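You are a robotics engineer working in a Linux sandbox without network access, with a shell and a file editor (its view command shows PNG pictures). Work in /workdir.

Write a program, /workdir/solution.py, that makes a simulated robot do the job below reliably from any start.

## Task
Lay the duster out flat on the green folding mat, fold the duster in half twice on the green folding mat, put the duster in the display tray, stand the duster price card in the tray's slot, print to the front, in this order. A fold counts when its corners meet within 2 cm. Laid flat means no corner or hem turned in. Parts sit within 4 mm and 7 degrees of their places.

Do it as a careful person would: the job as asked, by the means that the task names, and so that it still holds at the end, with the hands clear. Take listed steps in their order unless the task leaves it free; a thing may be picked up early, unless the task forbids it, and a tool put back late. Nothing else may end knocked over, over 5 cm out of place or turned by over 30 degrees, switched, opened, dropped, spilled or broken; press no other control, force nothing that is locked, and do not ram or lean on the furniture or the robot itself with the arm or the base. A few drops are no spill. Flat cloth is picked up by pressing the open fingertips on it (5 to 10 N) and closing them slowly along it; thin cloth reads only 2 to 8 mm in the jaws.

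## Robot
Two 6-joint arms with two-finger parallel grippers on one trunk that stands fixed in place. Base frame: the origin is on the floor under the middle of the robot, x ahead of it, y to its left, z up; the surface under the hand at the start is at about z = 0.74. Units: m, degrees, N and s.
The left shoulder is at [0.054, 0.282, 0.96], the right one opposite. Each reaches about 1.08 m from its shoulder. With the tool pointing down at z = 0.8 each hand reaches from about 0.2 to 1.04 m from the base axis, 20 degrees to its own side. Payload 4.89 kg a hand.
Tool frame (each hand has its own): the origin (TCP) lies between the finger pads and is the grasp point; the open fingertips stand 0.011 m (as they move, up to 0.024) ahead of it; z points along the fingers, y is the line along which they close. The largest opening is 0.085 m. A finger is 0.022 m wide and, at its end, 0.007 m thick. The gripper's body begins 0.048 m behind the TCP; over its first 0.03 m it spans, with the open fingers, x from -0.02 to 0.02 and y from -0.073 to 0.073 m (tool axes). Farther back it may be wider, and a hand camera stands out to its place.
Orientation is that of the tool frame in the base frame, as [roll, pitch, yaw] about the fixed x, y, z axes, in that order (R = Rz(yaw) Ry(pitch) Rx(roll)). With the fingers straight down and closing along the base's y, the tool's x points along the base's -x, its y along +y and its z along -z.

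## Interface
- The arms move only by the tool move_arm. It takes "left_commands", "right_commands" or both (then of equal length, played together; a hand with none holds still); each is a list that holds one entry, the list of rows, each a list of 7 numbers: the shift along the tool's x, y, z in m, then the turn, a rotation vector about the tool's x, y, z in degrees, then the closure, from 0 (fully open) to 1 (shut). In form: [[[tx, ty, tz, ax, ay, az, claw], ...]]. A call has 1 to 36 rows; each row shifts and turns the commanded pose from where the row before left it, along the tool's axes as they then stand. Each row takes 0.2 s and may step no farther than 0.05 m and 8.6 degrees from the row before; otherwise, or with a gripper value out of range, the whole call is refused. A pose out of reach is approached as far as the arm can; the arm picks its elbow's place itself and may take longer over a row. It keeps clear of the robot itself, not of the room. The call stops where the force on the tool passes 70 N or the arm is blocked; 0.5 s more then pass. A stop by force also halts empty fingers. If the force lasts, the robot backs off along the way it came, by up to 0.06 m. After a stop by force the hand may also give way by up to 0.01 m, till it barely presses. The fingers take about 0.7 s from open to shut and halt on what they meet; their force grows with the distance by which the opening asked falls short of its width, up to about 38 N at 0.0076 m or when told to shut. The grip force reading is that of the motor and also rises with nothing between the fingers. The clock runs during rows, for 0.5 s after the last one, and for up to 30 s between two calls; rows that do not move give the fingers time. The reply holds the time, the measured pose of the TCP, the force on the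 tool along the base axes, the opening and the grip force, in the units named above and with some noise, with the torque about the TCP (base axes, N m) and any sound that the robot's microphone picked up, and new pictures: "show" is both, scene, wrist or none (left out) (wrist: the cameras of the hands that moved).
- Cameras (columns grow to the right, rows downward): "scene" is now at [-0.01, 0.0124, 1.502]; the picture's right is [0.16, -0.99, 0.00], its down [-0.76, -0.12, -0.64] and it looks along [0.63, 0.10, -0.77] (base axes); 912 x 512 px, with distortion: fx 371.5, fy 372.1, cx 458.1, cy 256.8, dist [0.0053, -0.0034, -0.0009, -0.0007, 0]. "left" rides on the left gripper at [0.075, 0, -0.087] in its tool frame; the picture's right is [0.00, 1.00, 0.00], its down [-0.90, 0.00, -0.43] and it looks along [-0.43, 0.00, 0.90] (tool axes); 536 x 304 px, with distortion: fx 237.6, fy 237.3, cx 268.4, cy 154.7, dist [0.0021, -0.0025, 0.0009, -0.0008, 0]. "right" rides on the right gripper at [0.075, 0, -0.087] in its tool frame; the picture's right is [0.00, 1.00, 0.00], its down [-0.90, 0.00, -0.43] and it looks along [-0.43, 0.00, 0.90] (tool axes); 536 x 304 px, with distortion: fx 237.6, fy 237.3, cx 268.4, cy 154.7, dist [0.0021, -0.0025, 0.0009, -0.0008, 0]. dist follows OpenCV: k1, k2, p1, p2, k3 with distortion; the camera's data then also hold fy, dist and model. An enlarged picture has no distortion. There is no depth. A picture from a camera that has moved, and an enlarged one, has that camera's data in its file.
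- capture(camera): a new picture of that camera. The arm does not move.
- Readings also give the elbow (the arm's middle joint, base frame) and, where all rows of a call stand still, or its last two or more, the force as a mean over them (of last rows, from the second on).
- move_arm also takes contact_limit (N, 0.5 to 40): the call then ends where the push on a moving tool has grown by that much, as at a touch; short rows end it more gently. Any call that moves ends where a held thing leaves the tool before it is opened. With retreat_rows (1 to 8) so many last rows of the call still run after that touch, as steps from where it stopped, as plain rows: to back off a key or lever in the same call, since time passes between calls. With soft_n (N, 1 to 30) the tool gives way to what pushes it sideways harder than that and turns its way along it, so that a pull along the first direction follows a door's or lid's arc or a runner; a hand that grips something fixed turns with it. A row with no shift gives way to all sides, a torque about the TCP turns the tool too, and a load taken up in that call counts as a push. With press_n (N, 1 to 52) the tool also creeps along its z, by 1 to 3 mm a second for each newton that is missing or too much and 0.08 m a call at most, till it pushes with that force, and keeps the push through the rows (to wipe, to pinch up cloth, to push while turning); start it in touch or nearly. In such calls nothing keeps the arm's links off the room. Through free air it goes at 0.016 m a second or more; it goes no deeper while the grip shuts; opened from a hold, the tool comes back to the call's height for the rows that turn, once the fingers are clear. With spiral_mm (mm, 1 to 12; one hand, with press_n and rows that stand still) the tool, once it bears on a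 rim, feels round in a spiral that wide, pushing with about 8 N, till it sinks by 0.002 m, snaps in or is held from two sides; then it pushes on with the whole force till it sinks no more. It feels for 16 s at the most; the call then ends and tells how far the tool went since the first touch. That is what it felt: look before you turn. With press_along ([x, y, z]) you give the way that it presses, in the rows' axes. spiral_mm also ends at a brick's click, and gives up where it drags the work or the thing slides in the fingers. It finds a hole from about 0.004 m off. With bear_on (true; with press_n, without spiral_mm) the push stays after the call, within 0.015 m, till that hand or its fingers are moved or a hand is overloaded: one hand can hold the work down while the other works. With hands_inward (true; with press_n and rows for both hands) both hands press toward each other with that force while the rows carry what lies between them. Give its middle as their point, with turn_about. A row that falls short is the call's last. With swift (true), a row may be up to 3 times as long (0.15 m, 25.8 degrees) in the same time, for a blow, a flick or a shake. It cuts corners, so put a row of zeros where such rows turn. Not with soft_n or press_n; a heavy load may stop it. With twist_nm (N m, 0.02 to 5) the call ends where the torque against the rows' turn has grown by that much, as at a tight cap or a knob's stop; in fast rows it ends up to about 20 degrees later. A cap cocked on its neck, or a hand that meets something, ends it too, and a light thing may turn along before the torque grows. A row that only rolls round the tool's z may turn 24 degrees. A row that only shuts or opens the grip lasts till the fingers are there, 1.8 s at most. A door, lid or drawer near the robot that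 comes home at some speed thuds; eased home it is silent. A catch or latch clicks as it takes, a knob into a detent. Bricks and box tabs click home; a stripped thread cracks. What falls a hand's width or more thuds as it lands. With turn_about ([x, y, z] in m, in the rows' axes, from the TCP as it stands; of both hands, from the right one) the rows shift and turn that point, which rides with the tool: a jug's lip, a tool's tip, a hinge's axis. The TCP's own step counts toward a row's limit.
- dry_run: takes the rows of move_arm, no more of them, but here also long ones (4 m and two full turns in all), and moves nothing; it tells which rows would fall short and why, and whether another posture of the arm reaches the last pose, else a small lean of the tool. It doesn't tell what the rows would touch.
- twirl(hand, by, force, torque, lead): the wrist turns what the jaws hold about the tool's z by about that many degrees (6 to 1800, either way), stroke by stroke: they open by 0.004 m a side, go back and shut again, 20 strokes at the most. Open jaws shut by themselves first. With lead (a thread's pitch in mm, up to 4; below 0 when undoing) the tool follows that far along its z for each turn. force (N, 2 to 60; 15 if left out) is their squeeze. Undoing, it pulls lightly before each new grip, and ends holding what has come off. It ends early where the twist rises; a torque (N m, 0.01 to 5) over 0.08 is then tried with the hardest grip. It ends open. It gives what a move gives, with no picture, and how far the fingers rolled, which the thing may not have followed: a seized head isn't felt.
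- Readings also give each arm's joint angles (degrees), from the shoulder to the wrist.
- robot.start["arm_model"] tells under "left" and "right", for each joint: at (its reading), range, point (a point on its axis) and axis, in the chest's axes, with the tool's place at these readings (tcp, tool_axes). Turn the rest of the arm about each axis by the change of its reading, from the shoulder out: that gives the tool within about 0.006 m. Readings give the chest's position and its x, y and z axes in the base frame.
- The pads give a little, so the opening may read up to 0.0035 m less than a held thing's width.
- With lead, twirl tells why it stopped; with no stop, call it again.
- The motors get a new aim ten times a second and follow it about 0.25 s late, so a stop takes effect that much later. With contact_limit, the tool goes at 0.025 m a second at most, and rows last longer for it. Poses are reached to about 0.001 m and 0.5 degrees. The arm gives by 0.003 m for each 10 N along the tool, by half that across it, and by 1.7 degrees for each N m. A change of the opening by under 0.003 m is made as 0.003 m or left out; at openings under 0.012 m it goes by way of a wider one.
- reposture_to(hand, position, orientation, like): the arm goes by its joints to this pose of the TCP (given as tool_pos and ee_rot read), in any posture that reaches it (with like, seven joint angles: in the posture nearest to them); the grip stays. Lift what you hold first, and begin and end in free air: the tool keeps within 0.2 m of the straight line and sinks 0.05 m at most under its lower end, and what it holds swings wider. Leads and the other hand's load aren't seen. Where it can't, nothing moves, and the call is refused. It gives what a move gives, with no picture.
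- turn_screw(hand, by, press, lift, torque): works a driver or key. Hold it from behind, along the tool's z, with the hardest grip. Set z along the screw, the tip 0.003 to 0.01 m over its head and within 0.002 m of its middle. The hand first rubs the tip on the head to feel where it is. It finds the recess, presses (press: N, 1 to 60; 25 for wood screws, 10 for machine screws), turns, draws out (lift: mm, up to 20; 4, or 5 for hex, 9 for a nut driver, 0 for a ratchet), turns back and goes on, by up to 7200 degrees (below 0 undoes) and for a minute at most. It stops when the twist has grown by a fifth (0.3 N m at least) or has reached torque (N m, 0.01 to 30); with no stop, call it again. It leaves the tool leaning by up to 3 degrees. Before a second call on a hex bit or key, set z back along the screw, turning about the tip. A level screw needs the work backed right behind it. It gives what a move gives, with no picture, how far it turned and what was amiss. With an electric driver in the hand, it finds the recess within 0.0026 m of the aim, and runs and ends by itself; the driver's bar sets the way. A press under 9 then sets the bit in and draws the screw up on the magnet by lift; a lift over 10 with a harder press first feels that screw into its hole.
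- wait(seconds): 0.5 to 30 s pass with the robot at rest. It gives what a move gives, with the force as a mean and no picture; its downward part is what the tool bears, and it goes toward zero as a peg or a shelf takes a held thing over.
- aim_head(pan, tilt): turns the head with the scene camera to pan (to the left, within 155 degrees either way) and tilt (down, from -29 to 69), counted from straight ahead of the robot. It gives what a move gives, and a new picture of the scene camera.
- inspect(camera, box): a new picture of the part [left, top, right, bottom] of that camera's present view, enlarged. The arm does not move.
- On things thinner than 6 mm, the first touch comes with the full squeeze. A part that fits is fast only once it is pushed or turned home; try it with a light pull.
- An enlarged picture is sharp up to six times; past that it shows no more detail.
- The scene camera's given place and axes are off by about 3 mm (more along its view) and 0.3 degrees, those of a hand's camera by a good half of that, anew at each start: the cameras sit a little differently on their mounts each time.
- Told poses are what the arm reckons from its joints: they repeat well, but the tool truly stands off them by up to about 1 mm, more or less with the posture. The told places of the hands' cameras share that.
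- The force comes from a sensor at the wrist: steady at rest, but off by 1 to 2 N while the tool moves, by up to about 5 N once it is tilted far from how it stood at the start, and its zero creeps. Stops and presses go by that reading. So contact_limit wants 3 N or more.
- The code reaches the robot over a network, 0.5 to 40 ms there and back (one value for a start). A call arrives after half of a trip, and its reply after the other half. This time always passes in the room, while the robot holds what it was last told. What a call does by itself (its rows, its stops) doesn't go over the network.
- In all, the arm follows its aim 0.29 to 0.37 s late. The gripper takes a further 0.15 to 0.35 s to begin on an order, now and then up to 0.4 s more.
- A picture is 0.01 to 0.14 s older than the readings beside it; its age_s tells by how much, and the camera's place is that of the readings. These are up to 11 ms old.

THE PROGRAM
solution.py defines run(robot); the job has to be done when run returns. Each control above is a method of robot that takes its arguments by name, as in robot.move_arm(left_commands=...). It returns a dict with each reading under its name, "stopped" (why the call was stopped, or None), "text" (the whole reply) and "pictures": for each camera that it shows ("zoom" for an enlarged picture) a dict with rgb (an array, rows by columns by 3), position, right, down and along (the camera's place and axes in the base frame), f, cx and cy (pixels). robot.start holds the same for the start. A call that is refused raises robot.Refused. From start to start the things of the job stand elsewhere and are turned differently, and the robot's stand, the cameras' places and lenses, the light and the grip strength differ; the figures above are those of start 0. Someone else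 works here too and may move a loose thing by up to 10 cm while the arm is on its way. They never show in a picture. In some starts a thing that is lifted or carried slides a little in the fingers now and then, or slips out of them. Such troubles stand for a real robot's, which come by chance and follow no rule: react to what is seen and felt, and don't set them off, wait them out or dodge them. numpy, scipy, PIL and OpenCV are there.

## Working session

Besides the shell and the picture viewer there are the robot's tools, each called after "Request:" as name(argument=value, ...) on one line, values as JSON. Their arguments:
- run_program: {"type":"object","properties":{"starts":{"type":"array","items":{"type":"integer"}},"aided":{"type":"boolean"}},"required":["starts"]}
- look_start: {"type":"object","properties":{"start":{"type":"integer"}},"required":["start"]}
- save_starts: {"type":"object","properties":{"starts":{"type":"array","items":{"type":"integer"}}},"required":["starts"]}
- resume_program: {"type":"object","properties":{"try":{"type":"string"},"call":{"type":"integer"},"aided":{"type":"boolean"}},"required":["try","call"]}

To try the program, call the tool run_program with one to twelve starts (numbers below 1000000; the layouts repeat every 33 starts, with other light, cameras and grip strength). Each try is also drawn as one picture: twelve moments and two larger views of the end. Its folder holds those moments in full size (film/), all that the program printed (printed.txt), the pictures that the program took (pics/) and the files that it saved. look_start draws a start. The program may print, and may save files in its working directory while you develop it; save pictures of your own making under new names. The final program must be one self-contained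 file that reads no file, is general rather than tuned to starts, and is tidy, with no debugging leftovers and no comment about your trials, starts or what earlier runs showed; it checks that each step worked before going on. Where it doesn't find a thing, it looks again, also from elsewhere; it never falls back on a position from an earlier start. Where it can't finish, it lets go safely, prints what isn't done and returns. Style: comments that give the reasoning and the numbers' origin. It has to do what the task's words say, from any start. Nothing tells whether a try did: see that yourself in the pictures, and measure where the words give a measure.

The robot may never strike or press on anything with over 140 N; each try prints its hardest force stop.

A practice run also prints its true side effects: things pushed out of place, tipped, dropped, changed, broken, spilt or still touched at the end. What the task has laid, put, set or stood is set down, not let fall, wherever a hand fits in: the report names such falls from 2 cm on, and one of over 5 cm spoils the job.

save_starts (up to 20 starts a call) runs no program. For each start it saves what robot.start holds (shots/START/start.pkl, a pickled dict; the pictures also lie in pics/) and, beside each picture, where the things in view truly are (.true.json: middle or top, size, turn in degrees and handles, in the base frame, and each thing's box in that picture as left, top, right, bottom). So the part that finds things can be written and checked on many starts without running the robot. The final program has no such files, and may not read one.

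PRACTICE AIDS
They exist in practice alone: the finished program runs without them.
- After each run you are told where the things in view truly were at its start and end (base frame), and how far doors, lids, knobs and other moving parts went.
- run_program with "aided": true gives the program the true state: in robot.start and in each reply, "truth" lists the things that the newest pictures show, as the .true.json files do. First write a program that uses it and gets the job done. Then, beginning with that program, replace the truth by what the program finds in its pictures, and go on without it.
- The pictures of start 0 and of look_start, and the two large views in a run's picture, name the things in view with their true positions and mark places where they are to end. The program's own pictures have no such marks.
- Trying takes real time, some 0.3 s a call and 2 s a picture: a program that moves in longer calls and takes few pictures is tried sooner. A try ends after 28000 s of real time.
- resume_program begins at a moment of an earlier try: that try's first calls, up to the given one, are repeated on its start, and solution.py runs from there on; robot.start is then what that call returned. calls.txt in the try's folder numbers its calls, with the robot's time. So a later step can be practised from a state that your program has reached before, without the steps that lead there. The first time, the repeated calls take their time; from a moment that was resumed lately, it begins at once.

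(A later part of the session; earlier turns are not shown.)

Request:
run_program(starts=[33,66,99], aided=true)

```text
start 33: the program ran to its end; ended at 154 s after 55 calls; force stops 0; side effects: none; picture: runs/017_start33/film.png
truly, at the start (base frame, m): duster middle [0.859, 0.192, 0.759], its own corners [[0.842, 0.275, 0.743], [0.771, 0.186, 0.743], [0.803, 0.039, 0.743], [0.993, 0.248, 0.743]], 41% lying open; green folding mat top [0.776, 0.206, 0.742], turned -135.0 degrees; tray top [0.497, 0.005, 0.744], turned -135.0 degrees; duster price card middle [0.64, -0.088, 0.782], turned -139.0 degrees; card stand middle [0.641, -0.089, 0.752], turned -139.0 degrees; travel bottle middle [0.893, 0.493, 0.793], turned -163.0 degrees; display tray middle [0.502, 0.001, 0.765], turned -135.0 degrees; price ticket middle [0.981, 0.447, 0.808], turned -135.0 degrees; travel bottle middle [0.936, 0.556, 0.793], turned -150.0 degrees
truly, at the end (base frame, m): duster middle [0.726, 0.132, 0.751], its own corners [[0.733, 0.235, 0.749], [0.73, 0.226, 0.752], [0.723, 0.231, 0.758], [0.7, 0.223, 0.743]], 25% lying open; green folding mat top [0.776, 0.206, 0.742], turned -135.0 degrees; tray top [0.497, 0.005, 0.744], turned -135.0 degrees; duster price card middle [0.64, -0.088, 0.782], turned -139.0 degrees; card stand middle [0.641, -0.089, 0.752], turned -139.0 degrees; travel bottle middle [0.893, 0.493, 0.793], turned -163.0 degrees; display tray middle [0.502, 0.001, 0.765], turned -135.0 degrees; travel bottle middle [0.936, 0.556, 0.793], turned -150.0 degrees

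start 66: the program ran to its end; ended at 150 s after 54 calls; force stops 0; side effects: none; picture: runs/017_start66/film.png
truly, at the start (base frame, m): duster middle [0.859, 0.192, 0.759], its own corners [[0.842, 0.275, 0.743], [0.771, 0.186, 0.743], [0.803, 0.039, 0.743], [0.993, 0.248, 0.743]], 41% lying open; green folding mat top [0.776, 0.206, 0.742], turned -135.0 degrees; tray top [0.497, 0.005, 0.744], turned -135.0 degrees; duster price card middle [0.64, -0.088, 0.782], turned -139.0 degrees; card stand middle [0.641, -0.089, 0.752], turned -139.0 degrees; display tray middle [0.502, 0.001, 0.765], turned -135.0 degrees; travel bottle middle [0.893, 0.493, 0.793], turned -163.0 degrees; price ticket middle [0.981, 0.447, 0.808], turned -135.0 degrees
truly, at the end (base frame, m): duster middle [0.698, 0.142, 0.758], its own corners [[0.704, 0.217, 0.743], [0.691, 0.205, 0.774], [0.68, 0.222, 0.781], [0.694, 0.229, 0.743]], 19% lying open; green folding mat top [0.776, 0.206, 0.742], turned -135.0 degrees; tray top [0.497, 0.005, 0.744], turned -135.0 degrees; duster price card middle [0.64, -0.088, 0.782], turned -139.0 degrees; card stand middle [0.641, -0.089, 0.752], turned -139.0 degrees; travel bottle middle [0.893, 0.493, 0.793], turned -163.0 degrees; display tray middle [0.502, 0.001, 0.765], turned -135.0 degrees; travel bottle middle [0.936, 0.556, 0.793], turned -150.0 degrees

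start 99: the program ran to its end; ended at 134 s after 55 calls; force stops 0; side effects: none; picture: runs/017_start99/film.png
truly, at the start (base frame, m): duster middle [0.859, 0.192, 0.759], its own corners [[0.842, 0.275, 0.743], [0.771, 0.186, 0.743], [0.803, 0.039, 0.743], [0.993, 0.248, 0.743]], 41% lying open; green folding mat top [0.776, 0.206, 0.742], turned -135.0 degrees; tray top [0.497, 0.005, 0.744], turned -135.0 degrees; duster price card middle [0.64, -0.088, 0.782], turned -139.0 degrees; card stand middle [0.641, -0.089, 0.752], turned -139.0 degrees; display tray middle [0.502, 0.001, 0.765], turned -135.0 degrees
truly, at the end (base frame, m): duster middle [0.693, 0.133, 0.753], its own corners [[0.695, 0.227, 0.756], [0.68, 0.212, 0.757], [0.764, 0.176, 0.756], [0.773, 0.206, 0.743]], 28% lying open; green folding mat top [0.776, 0.206, 0.742], turned -135.0 degrees; tray top [0.49, -0.01, 0.744], turned -135.0 degrees; duster price card middle [0.64, -0.088, 0.782], turned -139.0 degrees; card stand middle [0.641, -0.089, 0.752], turned -139.0 degrees; travel bottle middle [0.893, 0.493, 0.793], turned -163.0 degrees; display tray middle [0.495, -0.014, 0.765], turned -135.0 degrees; travel bottle middle [0.936, 0.556, 0.793], turned -150.0 degrees
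```

```bash
cd /workdir; ls; ls dev; cat dev/m1.py
```

```text
dev
pics
runs
shots
solution.py
start0
view
d1.py
e1.py
e10.py
e11.py
e2.py
e3.py
e4.py
e5.py
e6.py
e7.py
e8.py
e9.py
last.py
lib0.py
list.py
m1.py
mont.py
s2.py
s3.py
util.py
import re
from collections import namedtuple

import cv2
import numpy as np
from scipy import ndimage, optimize
from scipy.spatial.transform import Rotation

HANDS = ('left', 'right')
SIDE = {'left': -1, 'right': 1}
UP = np.array([0., 0., 1.])
JAW = 0.085


def unit(v):
    return np.asarray(v, float) / max(np.linalg.norm(v), 1e-9)


def level(v):
    return np.array([v[0], v[1], 0.])


def toward(degrees):
    return np.array([np.cos(np.radians(degrees)), np.sin(np.radians(degrees)), 0.])


def bearing(v):
    return float(np.degrees(np.arctan2(v[1], v[0])))


def wrap(degrees):
    return (degrees + 180) % 360 - 180


# A place of a hand: the TCP, the bearing that its camera looks along (the fingers close across it),
# and the lean, a level vector in degrees that points the way the fingertips lean.
Pose = namedtuple('Pose', 'at heading lean', defaults=(np.zeros(3),))


def axes(pose):
    swing = Rotation.from_rotvec(np.radians(np.cross(pose.lean, UP)))
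    return (swing * Rotation.from_euler('z', pose.heading, degrees=True)).as_matrix() @ np.diag([-1., 1., -1.])


def tip_length(opening):
    """How far the fingertips stand ahead of the TCP: they swing forward as they close."""
    return float(np.interp(opening, [0, 0.03, 0.04, 0.06, JAW], [0.024, 0.0235, 0.0225, 0.019, 0.011]))


def on_tips(point, heading, lean=np.zeros(3), opening=0.):
    """The pose that has the middle of the fingertips over point and their lowest edge at its height."""
    tool = axes(Pose(point, heading, lean))
    edge = 0.011 * abs(tool[2, 0]) + (0.007 + opening / 2) * abs(tool[2, 1])
    return Pose(point - tip_length(opening) * tool[:, 2] + edge * UP, heading, lean)


class Arms:
    def __init__(self, robot):
        self.robot = robot
        self.now = robot.start
        self.closure = {h: float(np.clip(1 - self.width(h) / JAW, 0, 1)) if self.width(h) > 0.012 else 1. for h in HANDS}
        self.base = {'left': np.array([0.06, 0.42, 0.96]), 'right': np.array([0.06, -0.42, 0.96])}

    def at(self, hand):
        return np.array(self.now[hand + '_tool_pos'], float)

    def width(self, hand):
        return self.now[hand + '_grip_width']

    def force(self, hand):
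        return np.array(self.now[hand + '_contact_force'], float)

    def holds(self, hand):
        return self.width(hand) > 0.0009

    def tool(self, hand):
        return Rotation.from_euler('xyz', self.now[hand + '_ee_rot'], degrees=True).as_matrix()

    def tips(self, hand):
        return self.at(hand) + tip_length(self.width(hand)) * self.tool(hand)[:, 2]

    def pose(self, hand):
        tool = self.tool(hand)
        lean = unit(level(tool[:, 2])) * np.degrees(np.arccos(np.clip(-tool[2, 2], -1, 1)))
        upright = Rotation.from_rotvec(np.radians(np.cross(lean, UP))).inv().apply(tool[:, 0])
        return Pose(self.at(hand), bearing(-upright), lean)

    def plane(self, hand, point):
        """Bearing of the plane that the arm's long links swing in; the wrist is 0.134 m to its inner side."""
        d = level(point - self.base[hand])
        return bearing(d) - SIDE[hand] * np.degrees(np.arcsin(0.134 / max(np.linalg.norm(d), 0.2)))

    def stretch(self, hand, pose):
        """Distance from shoulder to wrist; the two long links span 0.817 m at the most."""
        along = axes(pose)[:, 2]
        wrist = pose.at - 0.242 * along
        normal = toward(self.plane(hand, wrist) + 90)
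        d = wrist - self.base[hand] + 0.1 * unit(np.cross(normal, along))
        return float(np.linalg.norm(d - (d @ normal) * normal))

    def twist(self, hand, pose):
        """About the reading of the last joint, which stops at 175 degrees either way."""
        return wrap(pose.heading - self.plane(hand, pose.at - 0.242 * axes(pose)[:, 2]))

    def reach(self, hand, point, heading, lean=np.zeros(3), opening=0., square=False, most=42):
        out = unit(level(point - self.base[hand]))
        if square:
            out = toward(heading) * np.sign(out @ toward(heading))
        for extra in np.arange(0, 70, 1.5):
            pose = on_tips(point, heading, lean + extra * out, opening)
            if np.linalg.norm(pose.lean) > most:
                break
            if self.stretch(hand, pose) < 0.797:
                return pose
        return None

    def rows(self, ways, step, count):
        now = {h: self.pose(h) for h in ways}
        rows, ends = {h: [] for h in ways}, []
        for leg in zip(*ways.values()):
            goal = dict(zip(ways, leg))
            turn = {h: wrap(goal[h].heading - now[h].heading) for h in ways}
            for h in ways:
                turn[h] += 360 * round((self.twist(h, goal[h]) - self.twist(h, now[h]) - turn[h]) / 360)
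            n = max([count] + [int(np.ceil(max(np.linalg.norm(goal[h].at - now[h].at) / step,
                                               np.hypot(turn[h], np.linalg.norm(goal[h].lean - now[h].lean)) / 8)))
                               for h in ways])
            for h in ways:
                a, b = now[h], goal[h]
                track = [axes(Pose(None, a.heading + turn[h] * k / n, a.lean + (b.lean - a.lean) * k / n))
                         for k in range(n + 1)]
                rows[h] += [[*(p.T @ (b.at - a.at) / n), *Rotation.from_matrix(p.T @ q).as_rotvec(degrees=True)]
                            for p, q in zip(track, track[1:])]
            now = goal
            ends.append(len(rows[h]))
        return rows, ends

    def send(self, rows, **options):
        commands = {h + '_commands': [[[float(x) for x in row] for row in rows[h]]] for h in rows}
        self.now = self.robot.move_arm(**commands, **options)
        for h in rows:
            self.closure[h] = rows[h][-1][6]
        return self.now['stopped']

    def move(self, ways, step=0.04, opening=None, count=1, rest=0, carrying=False, **options):
        for _ in range(4):
            rows, ends = self.rows(ways, step, count)
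            for h in ways:
                closure = self.closure[h] if opening is None else 1 - opening / JAW
                rows[h] = [row + [closure] for row in rows[h] + [[0.] * 6] * rest]
            for first in range(0, ends[-1] + rest, 36):
                stopped = self.send({h: rows[h][first:first + 36] for h in ways}, **options)
                if stopped:
                    break
            if not stopped or carrying or 'left the tool' not in stopped:
                break
            done = first + int(re.search(r'row (\d+)', stopped).group(1))
            ways = {h: [p for p, end in zip(ways[h], ends) if end >= min(done, ends[-1])] for h in ways}
        miss = max(np.linalg.norm(self.at(h) - ways[h][-1].at) for h in ways)
        if stopped or miss > 0.008: print('MOVE', (stopped or '')[:80], round(miss, 3))
        return not stopped and miss < 0.012

    def grip(self, hands, openings, **options):
        rows = {h: [[0.0004 * (-1) ** k, 0, 0, 0, 0, 0, 1 - o / JAW] for k, o in enumerate(openings)] for h in hands}
        return self.send(rows, **options)

    def raised(self, hand, by):
        pose = self.pose(hand)
        return pose._replace(at=pose.at + by * UP)

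    def pull(self):
        line = unit(self.at('right') - self.at('left'))
        return float((self.force('left') - self.force('right')) @ line / 2)
```

```bash
cd /workdir; cat dev/d1.py; echo ------; cat dev/e11.py; echo -----; cat dev/s3.py dev/last.py dev/util.py dev/mont.py
```

```text
import builtins,time
np.set_printoptions(precision=3,suppress=True,linewidth=200)
def print(*a):
    with open('log.txt','a') as f: builtins.print(*a,file=f)
KEY=[0.6879,0.6194,0.5483,0.5367,0.615,0.6611,0.6908,0.507,0.503,0.5389,0.5223,0.6351]
def variant(robot): return int(np.argmin(abs(np.array(KEY)-robot.start['left_tool_pos'][0])))
def truth(rep):
    t=rep['truth']
    if isinstance(t,dict): t=t['things']
    return {x['name']:x for x in t}
def pix(pic,P):
    d=np.array(P,float)-pic['position']; z=d@pic['along']
    return np.stack([pic['cx']+pic['f']*(d@pic['right'])/z,pic['cy']+pic.get('fy',pic['f'])*(d@pic['down'])/z],-1)
class Stop(Exception): pass
class Dev(Arms):
    def __init__(s,robot):
        Arms.__init__(s,robot); s.scene=robot.start['pictures']['scene']; s.T=truth(robot.start)
        m=s.T['green folding mat']; s.o=np.array(m['top']); s.eu=toward(m['yaw']); s.ev=toward(m['yaw']+90); s.M=np.array([s.eu,s.ev,UP]).T
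    def W(s,u,v,z=0.): return s.o+s.M@np.array([u,v,z])
    def U(s,p): return (np.array(p)-s.o)@s.M
    def F(s,p,z=0.): return np.array([p[0],p[1],s.o[2]+z])
    def snap(s,tag='',p=None,size=0.66):
        p=s.o if p is None else np.array(p)
        u,v=pix(s.scene,p); a=s.scene['f']*size/2/((p-s.scene['position'])@s.scene['along'])
        z=s.robot.inspect(camera='scene',box=[int(u-a),int(v-a*0.56),int(u+a),int(v+a*0.56)])
        d=truth(z)['duster']; s.d=d; s.oc=np.array(d['own_corners']); o=s.U(s.oc)
        print(tag,'open',d['lies_open'],'top',round(d['top_z']-0.742,3),*(o*1000).round().astype(int),(np.linalg.norm(o-np.roll(o,1,0),axis=1)*1000).round().astype(int))
    def park(s): s.move({'left':[Pose(np.array([0.55,0.5,1.0]),s.pose('left').heading*0)],'right':[Pose(np.array([0.5,-0.35,1.0]),0)]},step=0.048)
    def head(s,h,p,a,end=None):
        t=s.twist(h,Pose(p,a)); t2=t if end is None else t+wrap(s.twist(h,Pose(p,end))-t)
        return a if max(abs(t),abs(t2))<135 else wrap(a+180)
    def take(s,P,heads,op=0.065,F=5,tilt=0,end=None):
        todo=list(P); P=dict(P); out={}
        for k in range(3):
            for h in todo:
                out[h]=s.reach(h,s.F(P[h],0.002),s.head(h,P[h],heads[h],end and end[h]),toward(heads[h])*tilt,op,square=True)
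                if out[h] is None: raise Stop('reach')
            up=lambda h,z:out[h]._replace(at=out[h].at+z*UP)
            s.move({h:[up(h,0.08 if k==0 else 0.03),up(h,0.025),up(h,0.008),up(h,0)] for h in todo},opening=op)
            st=s.grip(todo,[op]*4+list(np.linspace(op,0,9)[1:])+[0]*4,press_n=F)
            for j in range(2):
                if st or max(s.width(h) for h in todo)>0.007: st=s.grip(todo,[0]*6,press_n=F)
            s.move({h:[s.raised(h,0.02)] for h in todo})
            print('take',k,[s.width(h) for h in HANDS])
            todo=[h for h in todo if not s.holds(h)]
            if not todo: return {h:out[h].heading for h in P}
            op=max(op,0.075)
            for h in todo: P[h]=P[h]+toward(heads[h])*0.003
        raise Stop('grip')
    def carry(s,pts,heads,leans=None,step=0.035,**kw):
        ways={h:[s.reach(h,q[h],heads[h],leans[h] if leans else np.zeros(3)) for q in pts] for h in HANDS}
        if any(p is None for w in ways.values() for p in w): raise Stop('carry reach')
        s.move(ways,step=step,carrying=True,**kw)
        if not all(s.holds(h) for h in HANDS): raise Stop('slip')
    def tauten(s,T,most):
        for i in range(14):
            f=s.pull(); d=s.tips('right')-s.tips('left'); L=np.linalg.norm(d)
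            if f>T-0.4 or L>most: break
            e=0.007 if f<0.7 else 0.003
            s.move({h:[s.pose(h)._replace(at=s.at(h)+SIDE[h]*unit(d)*e/2)] for h in HANDS},rest=2,carrying=True)
        print(' taut',i,round(L,3),round(f,1))
        return L
    def wipe(s,P,Q,heads,F=4):
        a={};b={}
        for h in P:
            hd=s.head(h,P[h],heads[h]); far=max(P[h],Q[h],key=lambda p:np.linalg.norm(level(p-s.base[h])))
            r=s.reach(h,s.F(far),hd)
            if r is None: raise Stop('wipe reach')
            a[h]=on_tips(s.F(P[h],0.003),hd,r.lean); b[h]=on_tips(s.F(Q[h],0.003),hd,r.lean)
        s.move({h:[a[h]._replace(at=a[h].at+z*UP) for z in(0.06,0.02,0.006,0)] for h in P},opening=0)
        n=int(max(np.linalg.norm(level(Q[h]-P[h])) for h in P)/0.005)+1
        rows={}
        for h in P:
            d=s.tool(h).T@(b[h].at-a[h].at)
            rows[h]=[[*(d*0.005),0,0,0,1]]*5+[[*(d/n),0,0,0,1]]*n+[[*(d*0.005),0,0,0,1]]*2
        s.send(rows,press_n=F)
        s.move({h:[s.raised(h,0.07)] for h in P})
    def pair(s,c,w,n=None):
        n=s.eu if n is None else n
        return {h:c+SIDE[h]*n*w/2 for h in HANDS}
    def lay(s,d=0.016,T=3,du=0.025,vend=0.135,roll=0,relax=0,drop=0.0):
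        oc=np.array(s.T['duster']['own_corners']); yaw=bearing(s.eu)
        heads={'left':5+yaw,'right':192+yaw}
        got=s.take({h:oc[i]+d*toward(heads[h]) for h,i in(('left',3),('right',2))},heads,end={h:bearing(-s.ev-SIDE[h]*s.eu) for h in HANDS})
        end={h:bearing(-s.ev-SIDE[h]*s.eu)+got[h]-heads[h] for h in HANDS}
        at=lambda v,z,w:s.pair(s.W(du,v,z),w)
        s.carry([{h:s.tips(h)+0.08*UP for h in HANDS}],got)
        s.carry([at(-0.05,0.36,0.25),at(-0.28,0.36,0.265)],end,step=0.04)
        w=s.tauten(T,0.32)
        s.carry([at(-0.28,0.06,w),at(-0.15,0.03,w)],end,step=0.04)
        s.carry([at(vend-0.03,0.025+drop,w),at(vend,0.002+drop,w-relax)],end,{h:s.ev*roll for h in HANDS},step=0.03)
        s.grip(HANDS,[0.05]*3)
        s.move({h:[s.raised(h,0.08)] for h in HANDS})
    def fold(s,O,w,heads,leans,v0,free,T=2,xd=0.24,hd=0.15,inset=0.016,top=0.006):
        at=lambda v,z:s.pair(O+v*s.ev+z*UP,w)
        c=(s.tips('left')+s.tips('right'))/2; e=np.cross(UP,unit(level(s.tips('right')-s.tips('left'))))
        now={h:s.pose(h) for h in HANDS}
        s.carry([{h:s.F(s.tips(h)+e*x,z) for h in HANDS} for x,z in((0.04,0.12),(0.08,0.25),(0.07,0.345))],{h:now[h].heading for h in HANDS},{h:now[h].lean for h in HANDS})
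        s.carry([at(v0,0.345)],heads,leans)
        w=s.tauten(T,w+0.04)
        s.carry([at(v0,0.10),at(v0+0.12,0.08),at(xd-0.06,0.11),at(xd,hd)] if v0<-0.08 else [at(v0,0.31),at(0.02,0.285),at(0.09,0.245),at(0.17,0.19),at(xd,hd)],heads,leans,step=0.03)
        s.snap('hang'); dst=free(w)
        Q={h:s.F(dst[h])+(s.ev-SIDE[h]*s.eu)*inset/2**.5 for h in HANDS}
        pt=lambda x,z:{h:Q[h]+s.ev*x+z*UP for h in HANDS}
        s.carry([pt(0.14,0.125),pt(0.045,0.04)],heads,leans,step=0.025,show='wrist')
        s.carry([pt(0.012,top+0.008),pt(0,top)],heads,leans,step=0.015)
        s.grip(HANDS,[0.04]*2); s.move({h:[s.raised(h,0.1)] for h in HANDS})
------
def go(s,k):
    eu,ev=s.eu,s.ev
    lay=[dict(),dict(roll=30),dict(relax=0.015),dict(drop=0.035),dict(T=1.5,roll=30,drop=0.02),dict(d=0.02,roll=30)][k%6]; back=[0.045,0.065][k//6]
    print(k,lay,back)
    s.lay(**lay); s.snap('laid')
    inw={h:bearing(ev-SIDE[h]*eu) for h in HANDS}
    oc=s.oc; P={h:oc[i]+(ev*0.03-SIDE[h]*eu*0.02) for h,i in(('left',0),('right',1))}
    s.wipe(P,{h:P[h]-ev*back+SIDE[h]*eu*0.004 for h in HANDS},inw); s.park(); s.snap('back')
    oc=s.oc; P={h:oc[i]-(ev+SIDE[h]*eu)*0.009 for h,i in(('left',3),('right',2))}
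    s.wipe(P,{h:P[h]+ev*(back-0.02)+SIDE[h]*eu*0.008 for h in HANDS},{h:bearing(-ev-SIDE[h]*eu) for h in HANDS}); s.park(); s.snap('ears')
    oc=s.oc; n=unit(level(oc[1]-oc[0])); e=np.cross(UP,n); hd={h:bearing(e-SIDE[h]*n) for h in HANDS}
    s.take({h:oc[i]+toward(hd[h])*0.02 for h,i in(('left',0),('right',1))},hd)
    s.fold(s.W(0.025,-0.15),0.27,inw,None,-0.03,lambda w:{'left':s.oc[3],'right':s.oc[2]},xd=0.23)
    s.park(); s.snap('fold1'); oc=s.oc
    cs=np.array(s.d['corners']); U=s.U(cs); fr=cs[np.argmax(U[:,0]+U[:,1])]; fl=cs[np.argmax(-U[:,0]+U[:,1])]
    if k%3<2:
        oo=(oc[1]+oc[2])/2; n=unit(level(fr-oo)); e=np.cross(UP,n); hd={h:bearing(e-SIDE[h]*n) for h in HANDS}
        s.take({'left':oo+toward(hd['left'])*0.022,'right':fr+toward(hd['right'])*0.02},hd,tilt=10)
        def free(w):
            oo=(s.oc[0]+s.oc[3])/2; return {'left':oo,'right':oo+eu*(w+0.025)}
        s.fold(s.W(0.11,-0.15),0.115,inw,{h:toward(inw[h])*10 for h in HANDS},[-0.13,-0.03][k%3],free,T=1.5,inset=0.018,top=0.012,xd=0.23)
    else:
        a=(oc[0]+oc[1]+oc[2]+oc[3])/4; f=(fr+fl)/2; n=unit(level(f-a)); e=np.cross(UP,n)
        hd={h:bearing(-SIDE[h]*n) for h in HANDS}
        got=s.take({'left':a+n*0.01,'right':f-n*0.012},hd,op=[0.06,0.08][k//6],F=6,tilt=8)
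        le={h:-SIDE[h]*ev*8 for h in HANDS}; vm=s.U((a+f)/2)[1]; w=np.linalg.norm(f-a)-0.022
        at=lambda u,z:s.pair(s.W(u,vm,z),w,ev)
        s.carry([at(0.03,0.18),at(-0.02,0.18)],got,le); w=s.tauten(1.5,0.16); s.snap('hang')
        s.carry([at(-0.02,0.15),at(0.04,0.11),at(0.13,0.05),at(0.18,0.004)],got,le,step=0.02)
        s.grip(HANDS,[0.04]*2); s.move({h:[s.raised(h,0.1)] for h in HANDS})
    s.park(); s.snap('fold2'); oc=s.oc
    print('spread',np.max(np.linalg.norm(oc[:,None]-oc,axis=2)).round(3))
def run(robot):
    s=Dev(robot); t=time.time()
    try: go(s,variant(robot))
    except Stop as e: print('STOPPED',e)
    print('t',s.now['t'],'real',round(time.time()-t))
-----
from last import *
# usage: s3.py cols idx...   (prints logs, ortho montage of chosen zooms)
ims=[];nm=[]
cols=int(sys.argv[1]); idx=[int(x) for x in sys.argv[2:]]
for k,d in enumerate(runs()):
    L=logf(d).splitlines()
    print('\n'.join(l[:150] for l in L if not l.startswith(('  taut','grab','wipe','('))))
    z=zooms(d)
    for i in idx: ims.append(ortho(load(z[i]),*matof(d),half=0.21,res=0.0015)[...,::-1] if -len(z)<=i<len(z) else np.zeros((10,10,3),np.uint8)); nm.append(str(k))
mont(ims,cols,'/workdir/view/a.png',nm)
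import sys; sys.path.insert(0,'/workdir/dev')
from util import *
from mont import mont
def runs(n=None):
    ds=sorted(glob.glob('/workdir/runs/*_*')); n=n or os.path.basename(ds[-1])[:3]
    return sorted([d for d in ds if os.path.basename(d).startswith(f'{int(n):03d}_')],key=lambda d:int(''.join(c for c in d.split('start')[-1].split('_')[0] if c.isdigit())))
def matof(d):
    s=int(d.split('start')[-1].split('_')[0])%33
    for t in json.load(open(f'/workdir/shots/{s}/pics/000_scene.true.json'))['things']:
        if t['name']=='green folding mat': return t['top'],t['yaw']
def zooms(d): return sorted(glob.glob(d+'/pics/*_zoom.png'))
def logf(d):
    f=glob.glob(d+'/**/log.txt',recursive=True); return open(f[0]).read() if f else ''
import json,cv2,numpy as np,glob,os
def load(f):
    p=json.load(open(f[:-4]+'.json'))
    p={k:(np.array(v) if isinstance(v,list) else v) for k,v in p.items()}
    p['rgb']=cv2.imread(f)[...,::-1].copy(); return p
def pix(pic,P):
    d=np.array(P,float)-pic['position']; z=d@pic['along']
    return np.stack([pic['cx']+pic['f']*(d@pic['right'])/z,pic['cy']+pic.get('fy',pic['f'])*(d@pic['down'])/z],-1)
def ortho(pic,o,yaw,half=0.25,res=0.001,z=0.001):
    a=np.radians(yaw); n=int(2*half/res); g=(np.arange(n)+.5)*res-half
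    u,v=np.meshgrid(g,-g)
    P=np.stack([o[0]+u*np.cos(a)-v*np.sin(a),o[1]+u*np.sin(a)+v*np.cos(a),u*0+o[2]+z],-1)
    m=pix(pic,P).astype(np.float32)
    return cv2.remap(pic['rgb'],m[...,0],m[...,1],cv2.INTER_LINEAR)
import sys,cv2,numpy as np,os
def mont(ims,cols,out=None,names=None,w=None):
    if w: ims=[cv2.resize(i,(w,int(i.shape[0]*w/i.shape[1])),interpolation=cv2.INTER_AREA if w<i.shape[1] else cv2.INTER_CUBIC) for i in ims]
    H=max(i.shape[0] for i in ims);W=max(i.shape[1] for i in ims)
    rows=(len(ims)+cols-1)//cols
    M=np.zeros((rows*H,cols*W,3),np.uint8)
    for k,i in enumerate(ims):
        y,x=k//cols*H,k%cols*W
        M[y:y+i.shape[0],x:x+i.shape[1]]=i if i.ndim==3 else i[...,None]
        if names: cv2.putText(M,names[k],(x+3,y+14),0,0.5,(255,255,255),1)
    if out: cv2.imwrite(out,M)
    return M
if __name__=='__main__':
    out,cols,w=sys.argv[1],int(sys.argv[2]),int(sys.argv[3]); fs=sys.argv[4:]
    mont([cv2.imread(f) for f in fs],cols,'/workdir/view/'+out+'.png',[os.path.basename(f)[:-4] for f in fs],w or None)
```

```bash
cd /workdir; python3 dev/s3.py 5 0 1 2 4 6
```

```text
0 {} 0.045
take 0 [0.0024, 0.0024]
 taut 3 0.281 3.0
laid open 0.94 top 0.02 [-170 -131    1] [ 144 -175    1] [181 140   3] [-118  149    1] [285 317 317 299]
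back open 1.0 top 0.007 [-172 -173    1] [ 145 -207   -2] [182 108   1] [-127  142    1] [319 319 318 310]
ears open 1.0 top 0.003 [-166 -159    1] [ 151 -192    1] [184 124   1] [-132  158    1] [319 318 318 318]
take 0 [0.0028, 0.0015]
 taut 4 0.293 2.2
hang open 0.59 top 0.171 [-135   66  150] [166  87 152] [166 -84   1] [-144  -71    5] [199 302 228 311]
fold1 open 0.51 top 0.022 [-146  -71    3] [151 -66   3] [167 -82   1] [-145  -71    1] [  2 297  22 312]
take 0 [0.0036, 0.0028]
 taut 0 0.104 16.8
hang open 0.3 top 0.182 [  9 -49   7] [ 44  75 151] [ 38  68 152] [ 40 -62   1] [ 34 193   9 199]
fold2 open 0.25 top 0.043 [ 10 -51   7] [ 18 -47  10] [ 20 -55  16] [ 42 -66   1] [36 10 10 29]
spread 0.036
t 153.9 real 600
1 {'roll': 30} 0.045
take 0 [0.0024, 0.0024]
 taut 5 0.288 3.4
laid open 0.93 top 0.019 [-168 -123    1] [ 148 -152    1] [175 151   7] [-124  156    1] [283 317 304 299]
back open 1.0 top 0.009 [-168 -167    1] [ 149 -192    1] [175 124   2] [-131  149    1] [318 318 316 307]
ears open 1.0 top 0.004 [-156 -156    1] [ 160 -170    1] [179 146   1] [-137  163    1] [319 316 317 316]
take 0 [0.0024, 0.0015]
 taut 3 0.291 1.6
hang open 0.54 top 0.171 [-126   75  168] [170  80 151] [173 -74   1] [-138  -39    1] [202 297 215 312]
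fold1 open 0.46 top 0.037 [-134  -35   18] [161 -58   2] [173 -73   1] [-138  -39    1] [ 18 296  19 313]
take 0 [0.0032, 0.0024]
 taut 0 0.109 10.6
hang open 0.22 top 0.181 [ 44 -54   1] [ 55  79 162] [ 45  69 171] [ 40 -75   1] [ 22 209  17 223]
fold2 open 0.19 top 0.049 [ 43 -59   1] [ 61 -59  32] [ 57 -79  39] [ 42 -74   1] [16 36 21 41]
spread 0.045
t 149.8 real 582
2 {'relax': 0.015} 0.045
take 0 [0.0023, 0.0023]
 taut 3 0.284 3.1
laid open 0.9 top 0.022 [-160 -136    3] [ 156 -164    1] [169 138  19] [-115  144    1] [283 317 303 285]
back open 1.0 top 0.013 [-161 -179    2] [ 156 -204    0] [182 112   8] [-123  136    1] [317 318 318 306]
ears open 1.0 top 0.006 [-153 -169    2] [ 163 -188    1] [185 128   6] [-131  149    1] [319 317 317 316]
take 0 [0.0016, 0.0023]
 taut 6 0.312 1.2
hang open 0.73 top 0.17 [-124   86  152] [184  75 151] [227 -94  -1] [ -84 -141    1] [276 309 231 315]
fold1 open 0.48 top 0.042 [ -68 -115   18] [227 -77  -1] [228 -95  -1] [ -87 -120    1] [ 26 298  18 316]
take 0 [0.0023, 0.0032]
 taut 1 0.125 1.4
hang open 0.11 top 0.205 [-57 -71  50] [-13 -75  46] [ 20 -18   1] [-21 -15   1] [83 45 79 40]
fold2 open 0.28 top 0.034 [ 42 -72  14] [ 64 -72  15] [30 13 14] [ 2 -2  1] [82 21 91 34]
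spread 0.094
t 133.5 real 506
```

View /workdir/view/a.png

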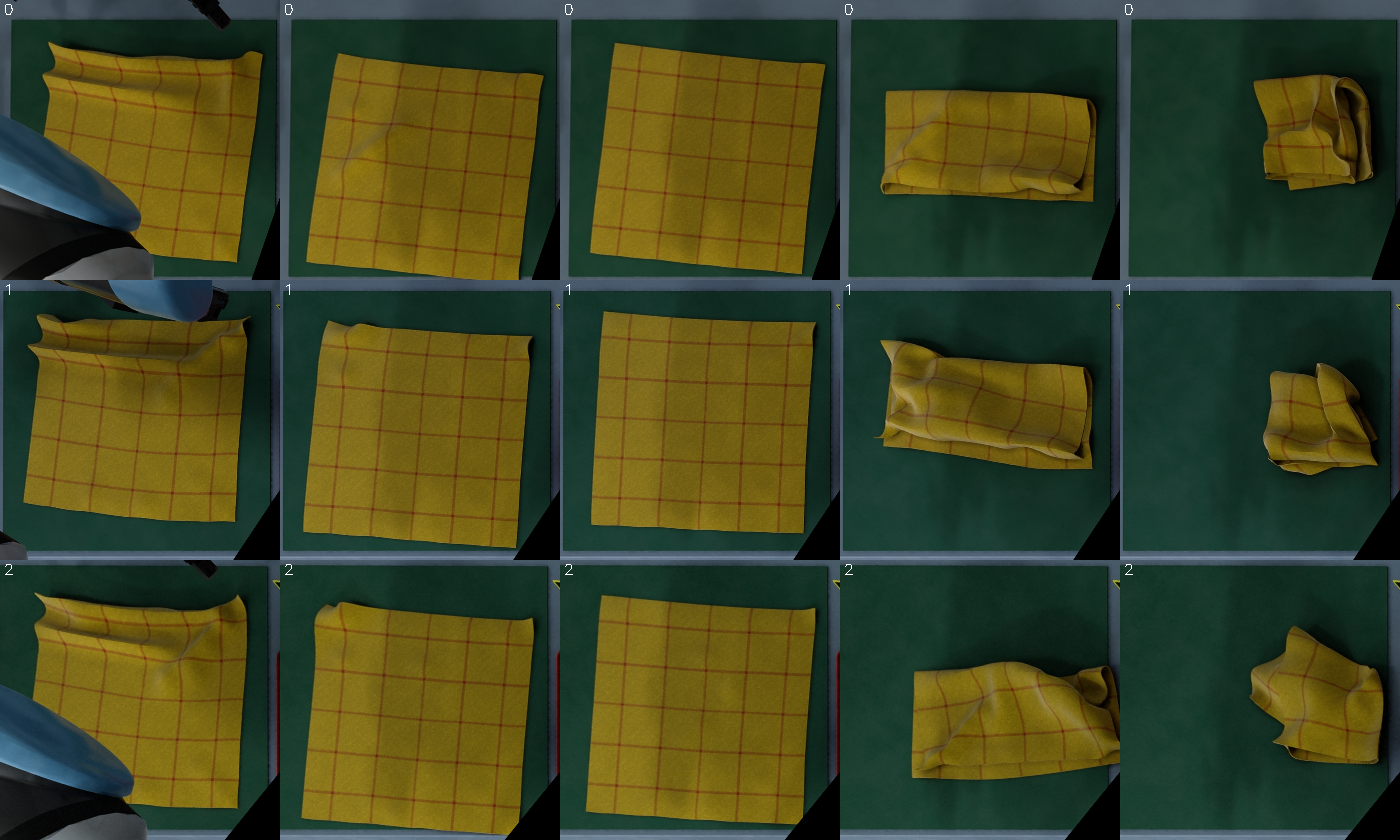

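View /workdir/start0/pics/000_scene.png

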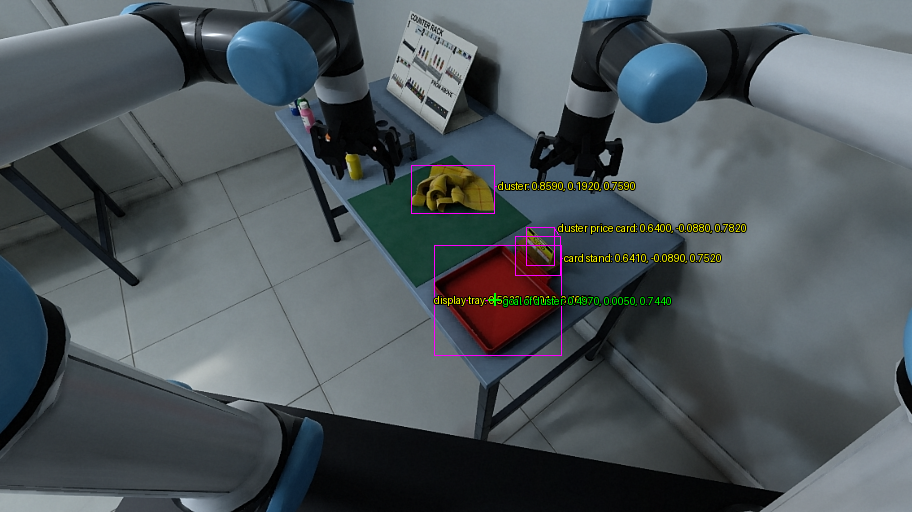

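```bash
cd /workdir; ls runs | awk -F_ '{print $1}' | uniq -c | tr '\n' ' '; echo; for f in e7 e8 e9; do echo "== $f"; cat dev/$f.py | cut -c1-260; done
```

```text
      1 003       1 004       1 005       1 006       1 007       3 008      12 010      12 011      12 012      12 013      12 014       8 015      12 016       3 017 
== e7
LAY=[dict(),dict(T=6),dict(d=.01),dict(d=.01,T=6),dict(ey=90),dict(ey=0),dict(d=.014,roll=25),dict(d=.014,rel='press'),dict(d=.014,back=0.012),
 dict(kind='omega',d=.025,rel='press'),dict(kind='edgeu',ey=0),dict(kind='edgeo',ey=0,rel='press')]
VAR=[('perp',.015,0,0),('perp',.015,90,0),('perp',.015,45,0),('perp',.008,0,0),('perp',.008,45,0),('perp',.008,90,0),
('edgev',.012,0,0),('edgev',.008,0,30),('edgeu',.012,0,0),('edgeu',.012,0,-35),('along',.025,90,0),('perp',.015,45,-35)]
def run(robot):
    b=Dev(robot); t=time.time(); k=variant(robot); kind,d,yw,roll=VAR[k]; print(k,LAY[k],VAR[k])
    layout0(b,**LAY[k])
    b.snap(size=0.66)
    oc=b.oc.copy(); oc[:,2]=0.742
    eu=oc[1]-oc[0]; eu/=np.linalg.norm(eu); ev=np.cross(Z,eu)
    S={'left':-1,'right':1}; src={'left':oc[0],'right':oc[1]}; dst={h:src[h]+0.31*ev for h in H}
    P={};Rs={};Q={};Re={}; op=0.06
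    for h in H:
        s=S[h]
        if kind in('perp','along'):
            off=(-s*eu+ev)*d/2**.5; yaw=ang(off)+(90 if kind=='along' else 0); op=0.055 if kind=='perp' else 0.07
        elif kind=='edgev': off=(-s*eu+ev)*d; yaw=ang(eu)
        elif kind=='edgeu': off=(-s*eu+ev)*d; yaw=ang(ev)
        P[h]=src[h]+off; Rs[h]=lean(h,P[h]+[0,0,0.02],yaw,0.81)
        Q[h]=dst[h]+off-2*(off@ev)*ev
        Re[h]=rot(eu,roll)@rot(Z,s*yw)@Rs[h]
        if kind=='edgeu' and roll: Rs[h]=rot(eu,-roll)@Rs[h]
    b.grab(P,Rs,op)
    b.multi({h:foldpath(P[h],Q[h],Rs[h],Re[h]) for h in H},show='wrist'); print(tension(b)[:2],[b.last[h+'_grip_width'] for h in H],[b.U(b.pose(h)[0])-b.U(Q[h]) for h in H])
    b.multi({h:[(None,None,0.6,1),(Q[h]+Z*0.12,None)] for h in P})
    b.park()
    b.snap(size=0.66)
    print('gaps',b.U(b.oc[0])-b.U(dst['left']),b.U(b.oc[1])-b.U(dst['right']),'t',b.last['t'],'real',time.time()-t)
== e8
# smoothing variants: (where, inset, F, opening, drag, heading off the v axis)
SM=[('ear',.02,2,0,.025,30),('ear',.02,6,0,.025,30),('ear',.035,3,0,.05,45),('ear',.02,12,0,.025,15),
('crisp',.025,3,0,.03,15),('crisp',.025,8,0,.03,15),('crisp',.04,5,0.03,.03,15),('ear',.012,4,0,.03,15),None,None,None,None]
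LAY=[dict(d=.012,T=5,rel='press')]*8+[dict(d=.006,T=4,rel='press'),dict(d=.012,T=5,rel='press',roll=-25),dict(d=.004,T=3,rel='air'),dict(d=.008,T=8,rel='press')]
FD=[.008,.008,.012,.004,.008,.012,.004,.010,.008,.012,.004,.008]
def run(robot):
    b=Dev(robot); t=time.time(); k=variant(robot); print(k,LAY[k],SM[k],FD[k])
    layout0(b,du=0.03,vend=0.12,**LAY[k])
    b.snap(size=0.6)
    S={'left':-1,'right':1}; eu,ev=b.M[:,0],b.M[:,1]
    if SM[k]:
        wh,d,F,op,L,a=SM[k]; oc=b.oc.copy()
        src={'left':oc[3],'right':oc[2]} if wh=='ear' else {'left':oc[0],'right':oc[1]}; sg=1 if wh=='ear' else -1
        P={h:src[h]-(S[h]*eu+sg*ev)*d/2**.5 for h in H}
        Q={h:P[h]+L*(S[h]*eu*np.sin(np.radians(a))+sg*ev*np.cos(np.radians(a))) for h in H}
        Rs={h:lean(h,Q[h]+[0,0,0.02],ang(S[h]*eu+sg*ev),0.805) for h in H}
        wipe(b,P,Q,Rs,F,op); b.park()
    b.snap(size=0.6)
    oc=b.oc.copy(); oc[:,2]=0.742
    src={'left':oc[3],'right':oc[2]}; dst={'left':oc[0],'right':oc[1]}
    P={};Rs={};Q={}; d=FD[k]
    for h in H:
        off=(-S[h]*eu-ev)*d/2**.5
        P[h]=src[h]+off; Rs[h]=lean(h,P[h]+[0,0,0.02],ang(off),0.805)
        Q[h]=dst[h]-S[h]*eu*0.008+ev*0.02
    b.grab(P,Rs,0.055)
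    b.multi({h:foldpath(P[h],Q[h],Rs[h],down(ang(Rs[h][:,0])+180)) for h in H},show='wrist'); print(tension(b)[:2],[b.last[h+'_grip_width'] for h in H])
    b.multi({h:[(None,None,0.6,1),(Q[h]+Z*0.12,None)] for h in P})
    b.park()
    b.snap(size=0.6)
    print('gaps',b.U(b.oc[3])-b.U(b.oc[0]),b.U(b.oc[2])-b.U(b.oc[1]),'t',b.last['t'],'real',time.time()-t)
== e9
def run(robot):
    b=Dev(robot); t=time.time(); k=variant(robot); rng=np.random.default_rng(k)
    flat0(b,vend=0.14)
    S={'left':-1,'right':1}; eu,ev=b.M[:,0],b.M[:,1]
    for it in range(5):
        b.park(); b.snap(size=0.64)
        oc=b.oc.copy(); oc[:,2]=0.742; src={'left':oc[0],'right':oc[1]}
        eu=oc[1]-oc[0]; eu/=np.linalg.norm(eu); ev=np.cross(Z,eu)
        d=[.004,.008,.012,.018,.025][(it+k)%5]; F=[3,6,10][k%3]; op=[.035,.06][(k//3)%2]; tilt=[0,0,20,-20][(k//6*2+it)%4]
        P={};Rs={}
        for h in H:
            off=(-S[h]*eu+ev)/2**.5; y=ang(off); Rs[h]=down(y,tilt,y); P[h]=src[h]+off*d
            P[h]=P[h]-Rs[h][:,2]*[1,1,0]*0.02
        c=1-op/0.085
        at=lambda h,z:[P[h][0],P[h][1],0.742+tipdrop(Rs[h],op)+z]
        b.multi({h:[(at(h,0.07),Rs[h],c),(at(h,0.025),Rs[h]),(at(h,0.002),Rs[h],c,2)] for h in P})
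        t0=b.last['t']; cm=1-0.018/0.085
        if it<2:
            b.still(P,{h:[c]*4+list(np.linspace(c,cm,5)[1:])+[cm]*2 for h in P},press_n=F,show='wrist')
            r=b.still(P,{h:list(np.linspace(cm,1,5)[1:])+[1]*4 for h in P},press_n=F,show='wrist')
        else: r=b.still(P,{h:[c]*4+list(np.linspace(c,1,9)[1:])+[1]*4 for h in P},press_n=F)
        if r['stopped']: b.still(P,{h:[1]*6 for h in P},press_n=F)
        w0=[b.last[h+'_grip_width'] for h in H]; dt=b.last['t']-t0
        p={h:b.pose(h)[0] for h in H}
        for j in range(2):
            r=b.go2(*[[(p[h]+Z*0.03+ev*0.012,None)] for h in H])
            if not r['stopped']: break
        w=[b.last[h+'_grip_width'] for h in H]
        print('G',k,it,'d',d,'F',F,'op',op,'tilt',tilt,'dt',round(dt,1),w0,w,[int(x>0.0008) for x in w])
        b.multi({h:[(p[h]+Z*0.003+ev*0.012,None),(None,None,0.5),(p[h]+Z*0.05+ev*0.012,None)] for h in H})
        if it==4: break
        P={h:src[h]+(-S[h]*eu+ev)*0.012/2**.5+ev*0.012 for h in H}
        Q={h:P[h]+0.028*(S[h]*eu*0.4-ev*0.9) for h in H}
        wipe(b,P,Q,{h:down(ang(-S[h]*eu+ev)) for h in H},4)
    print('t',b.last['t'],'real',time.time()-t)
```

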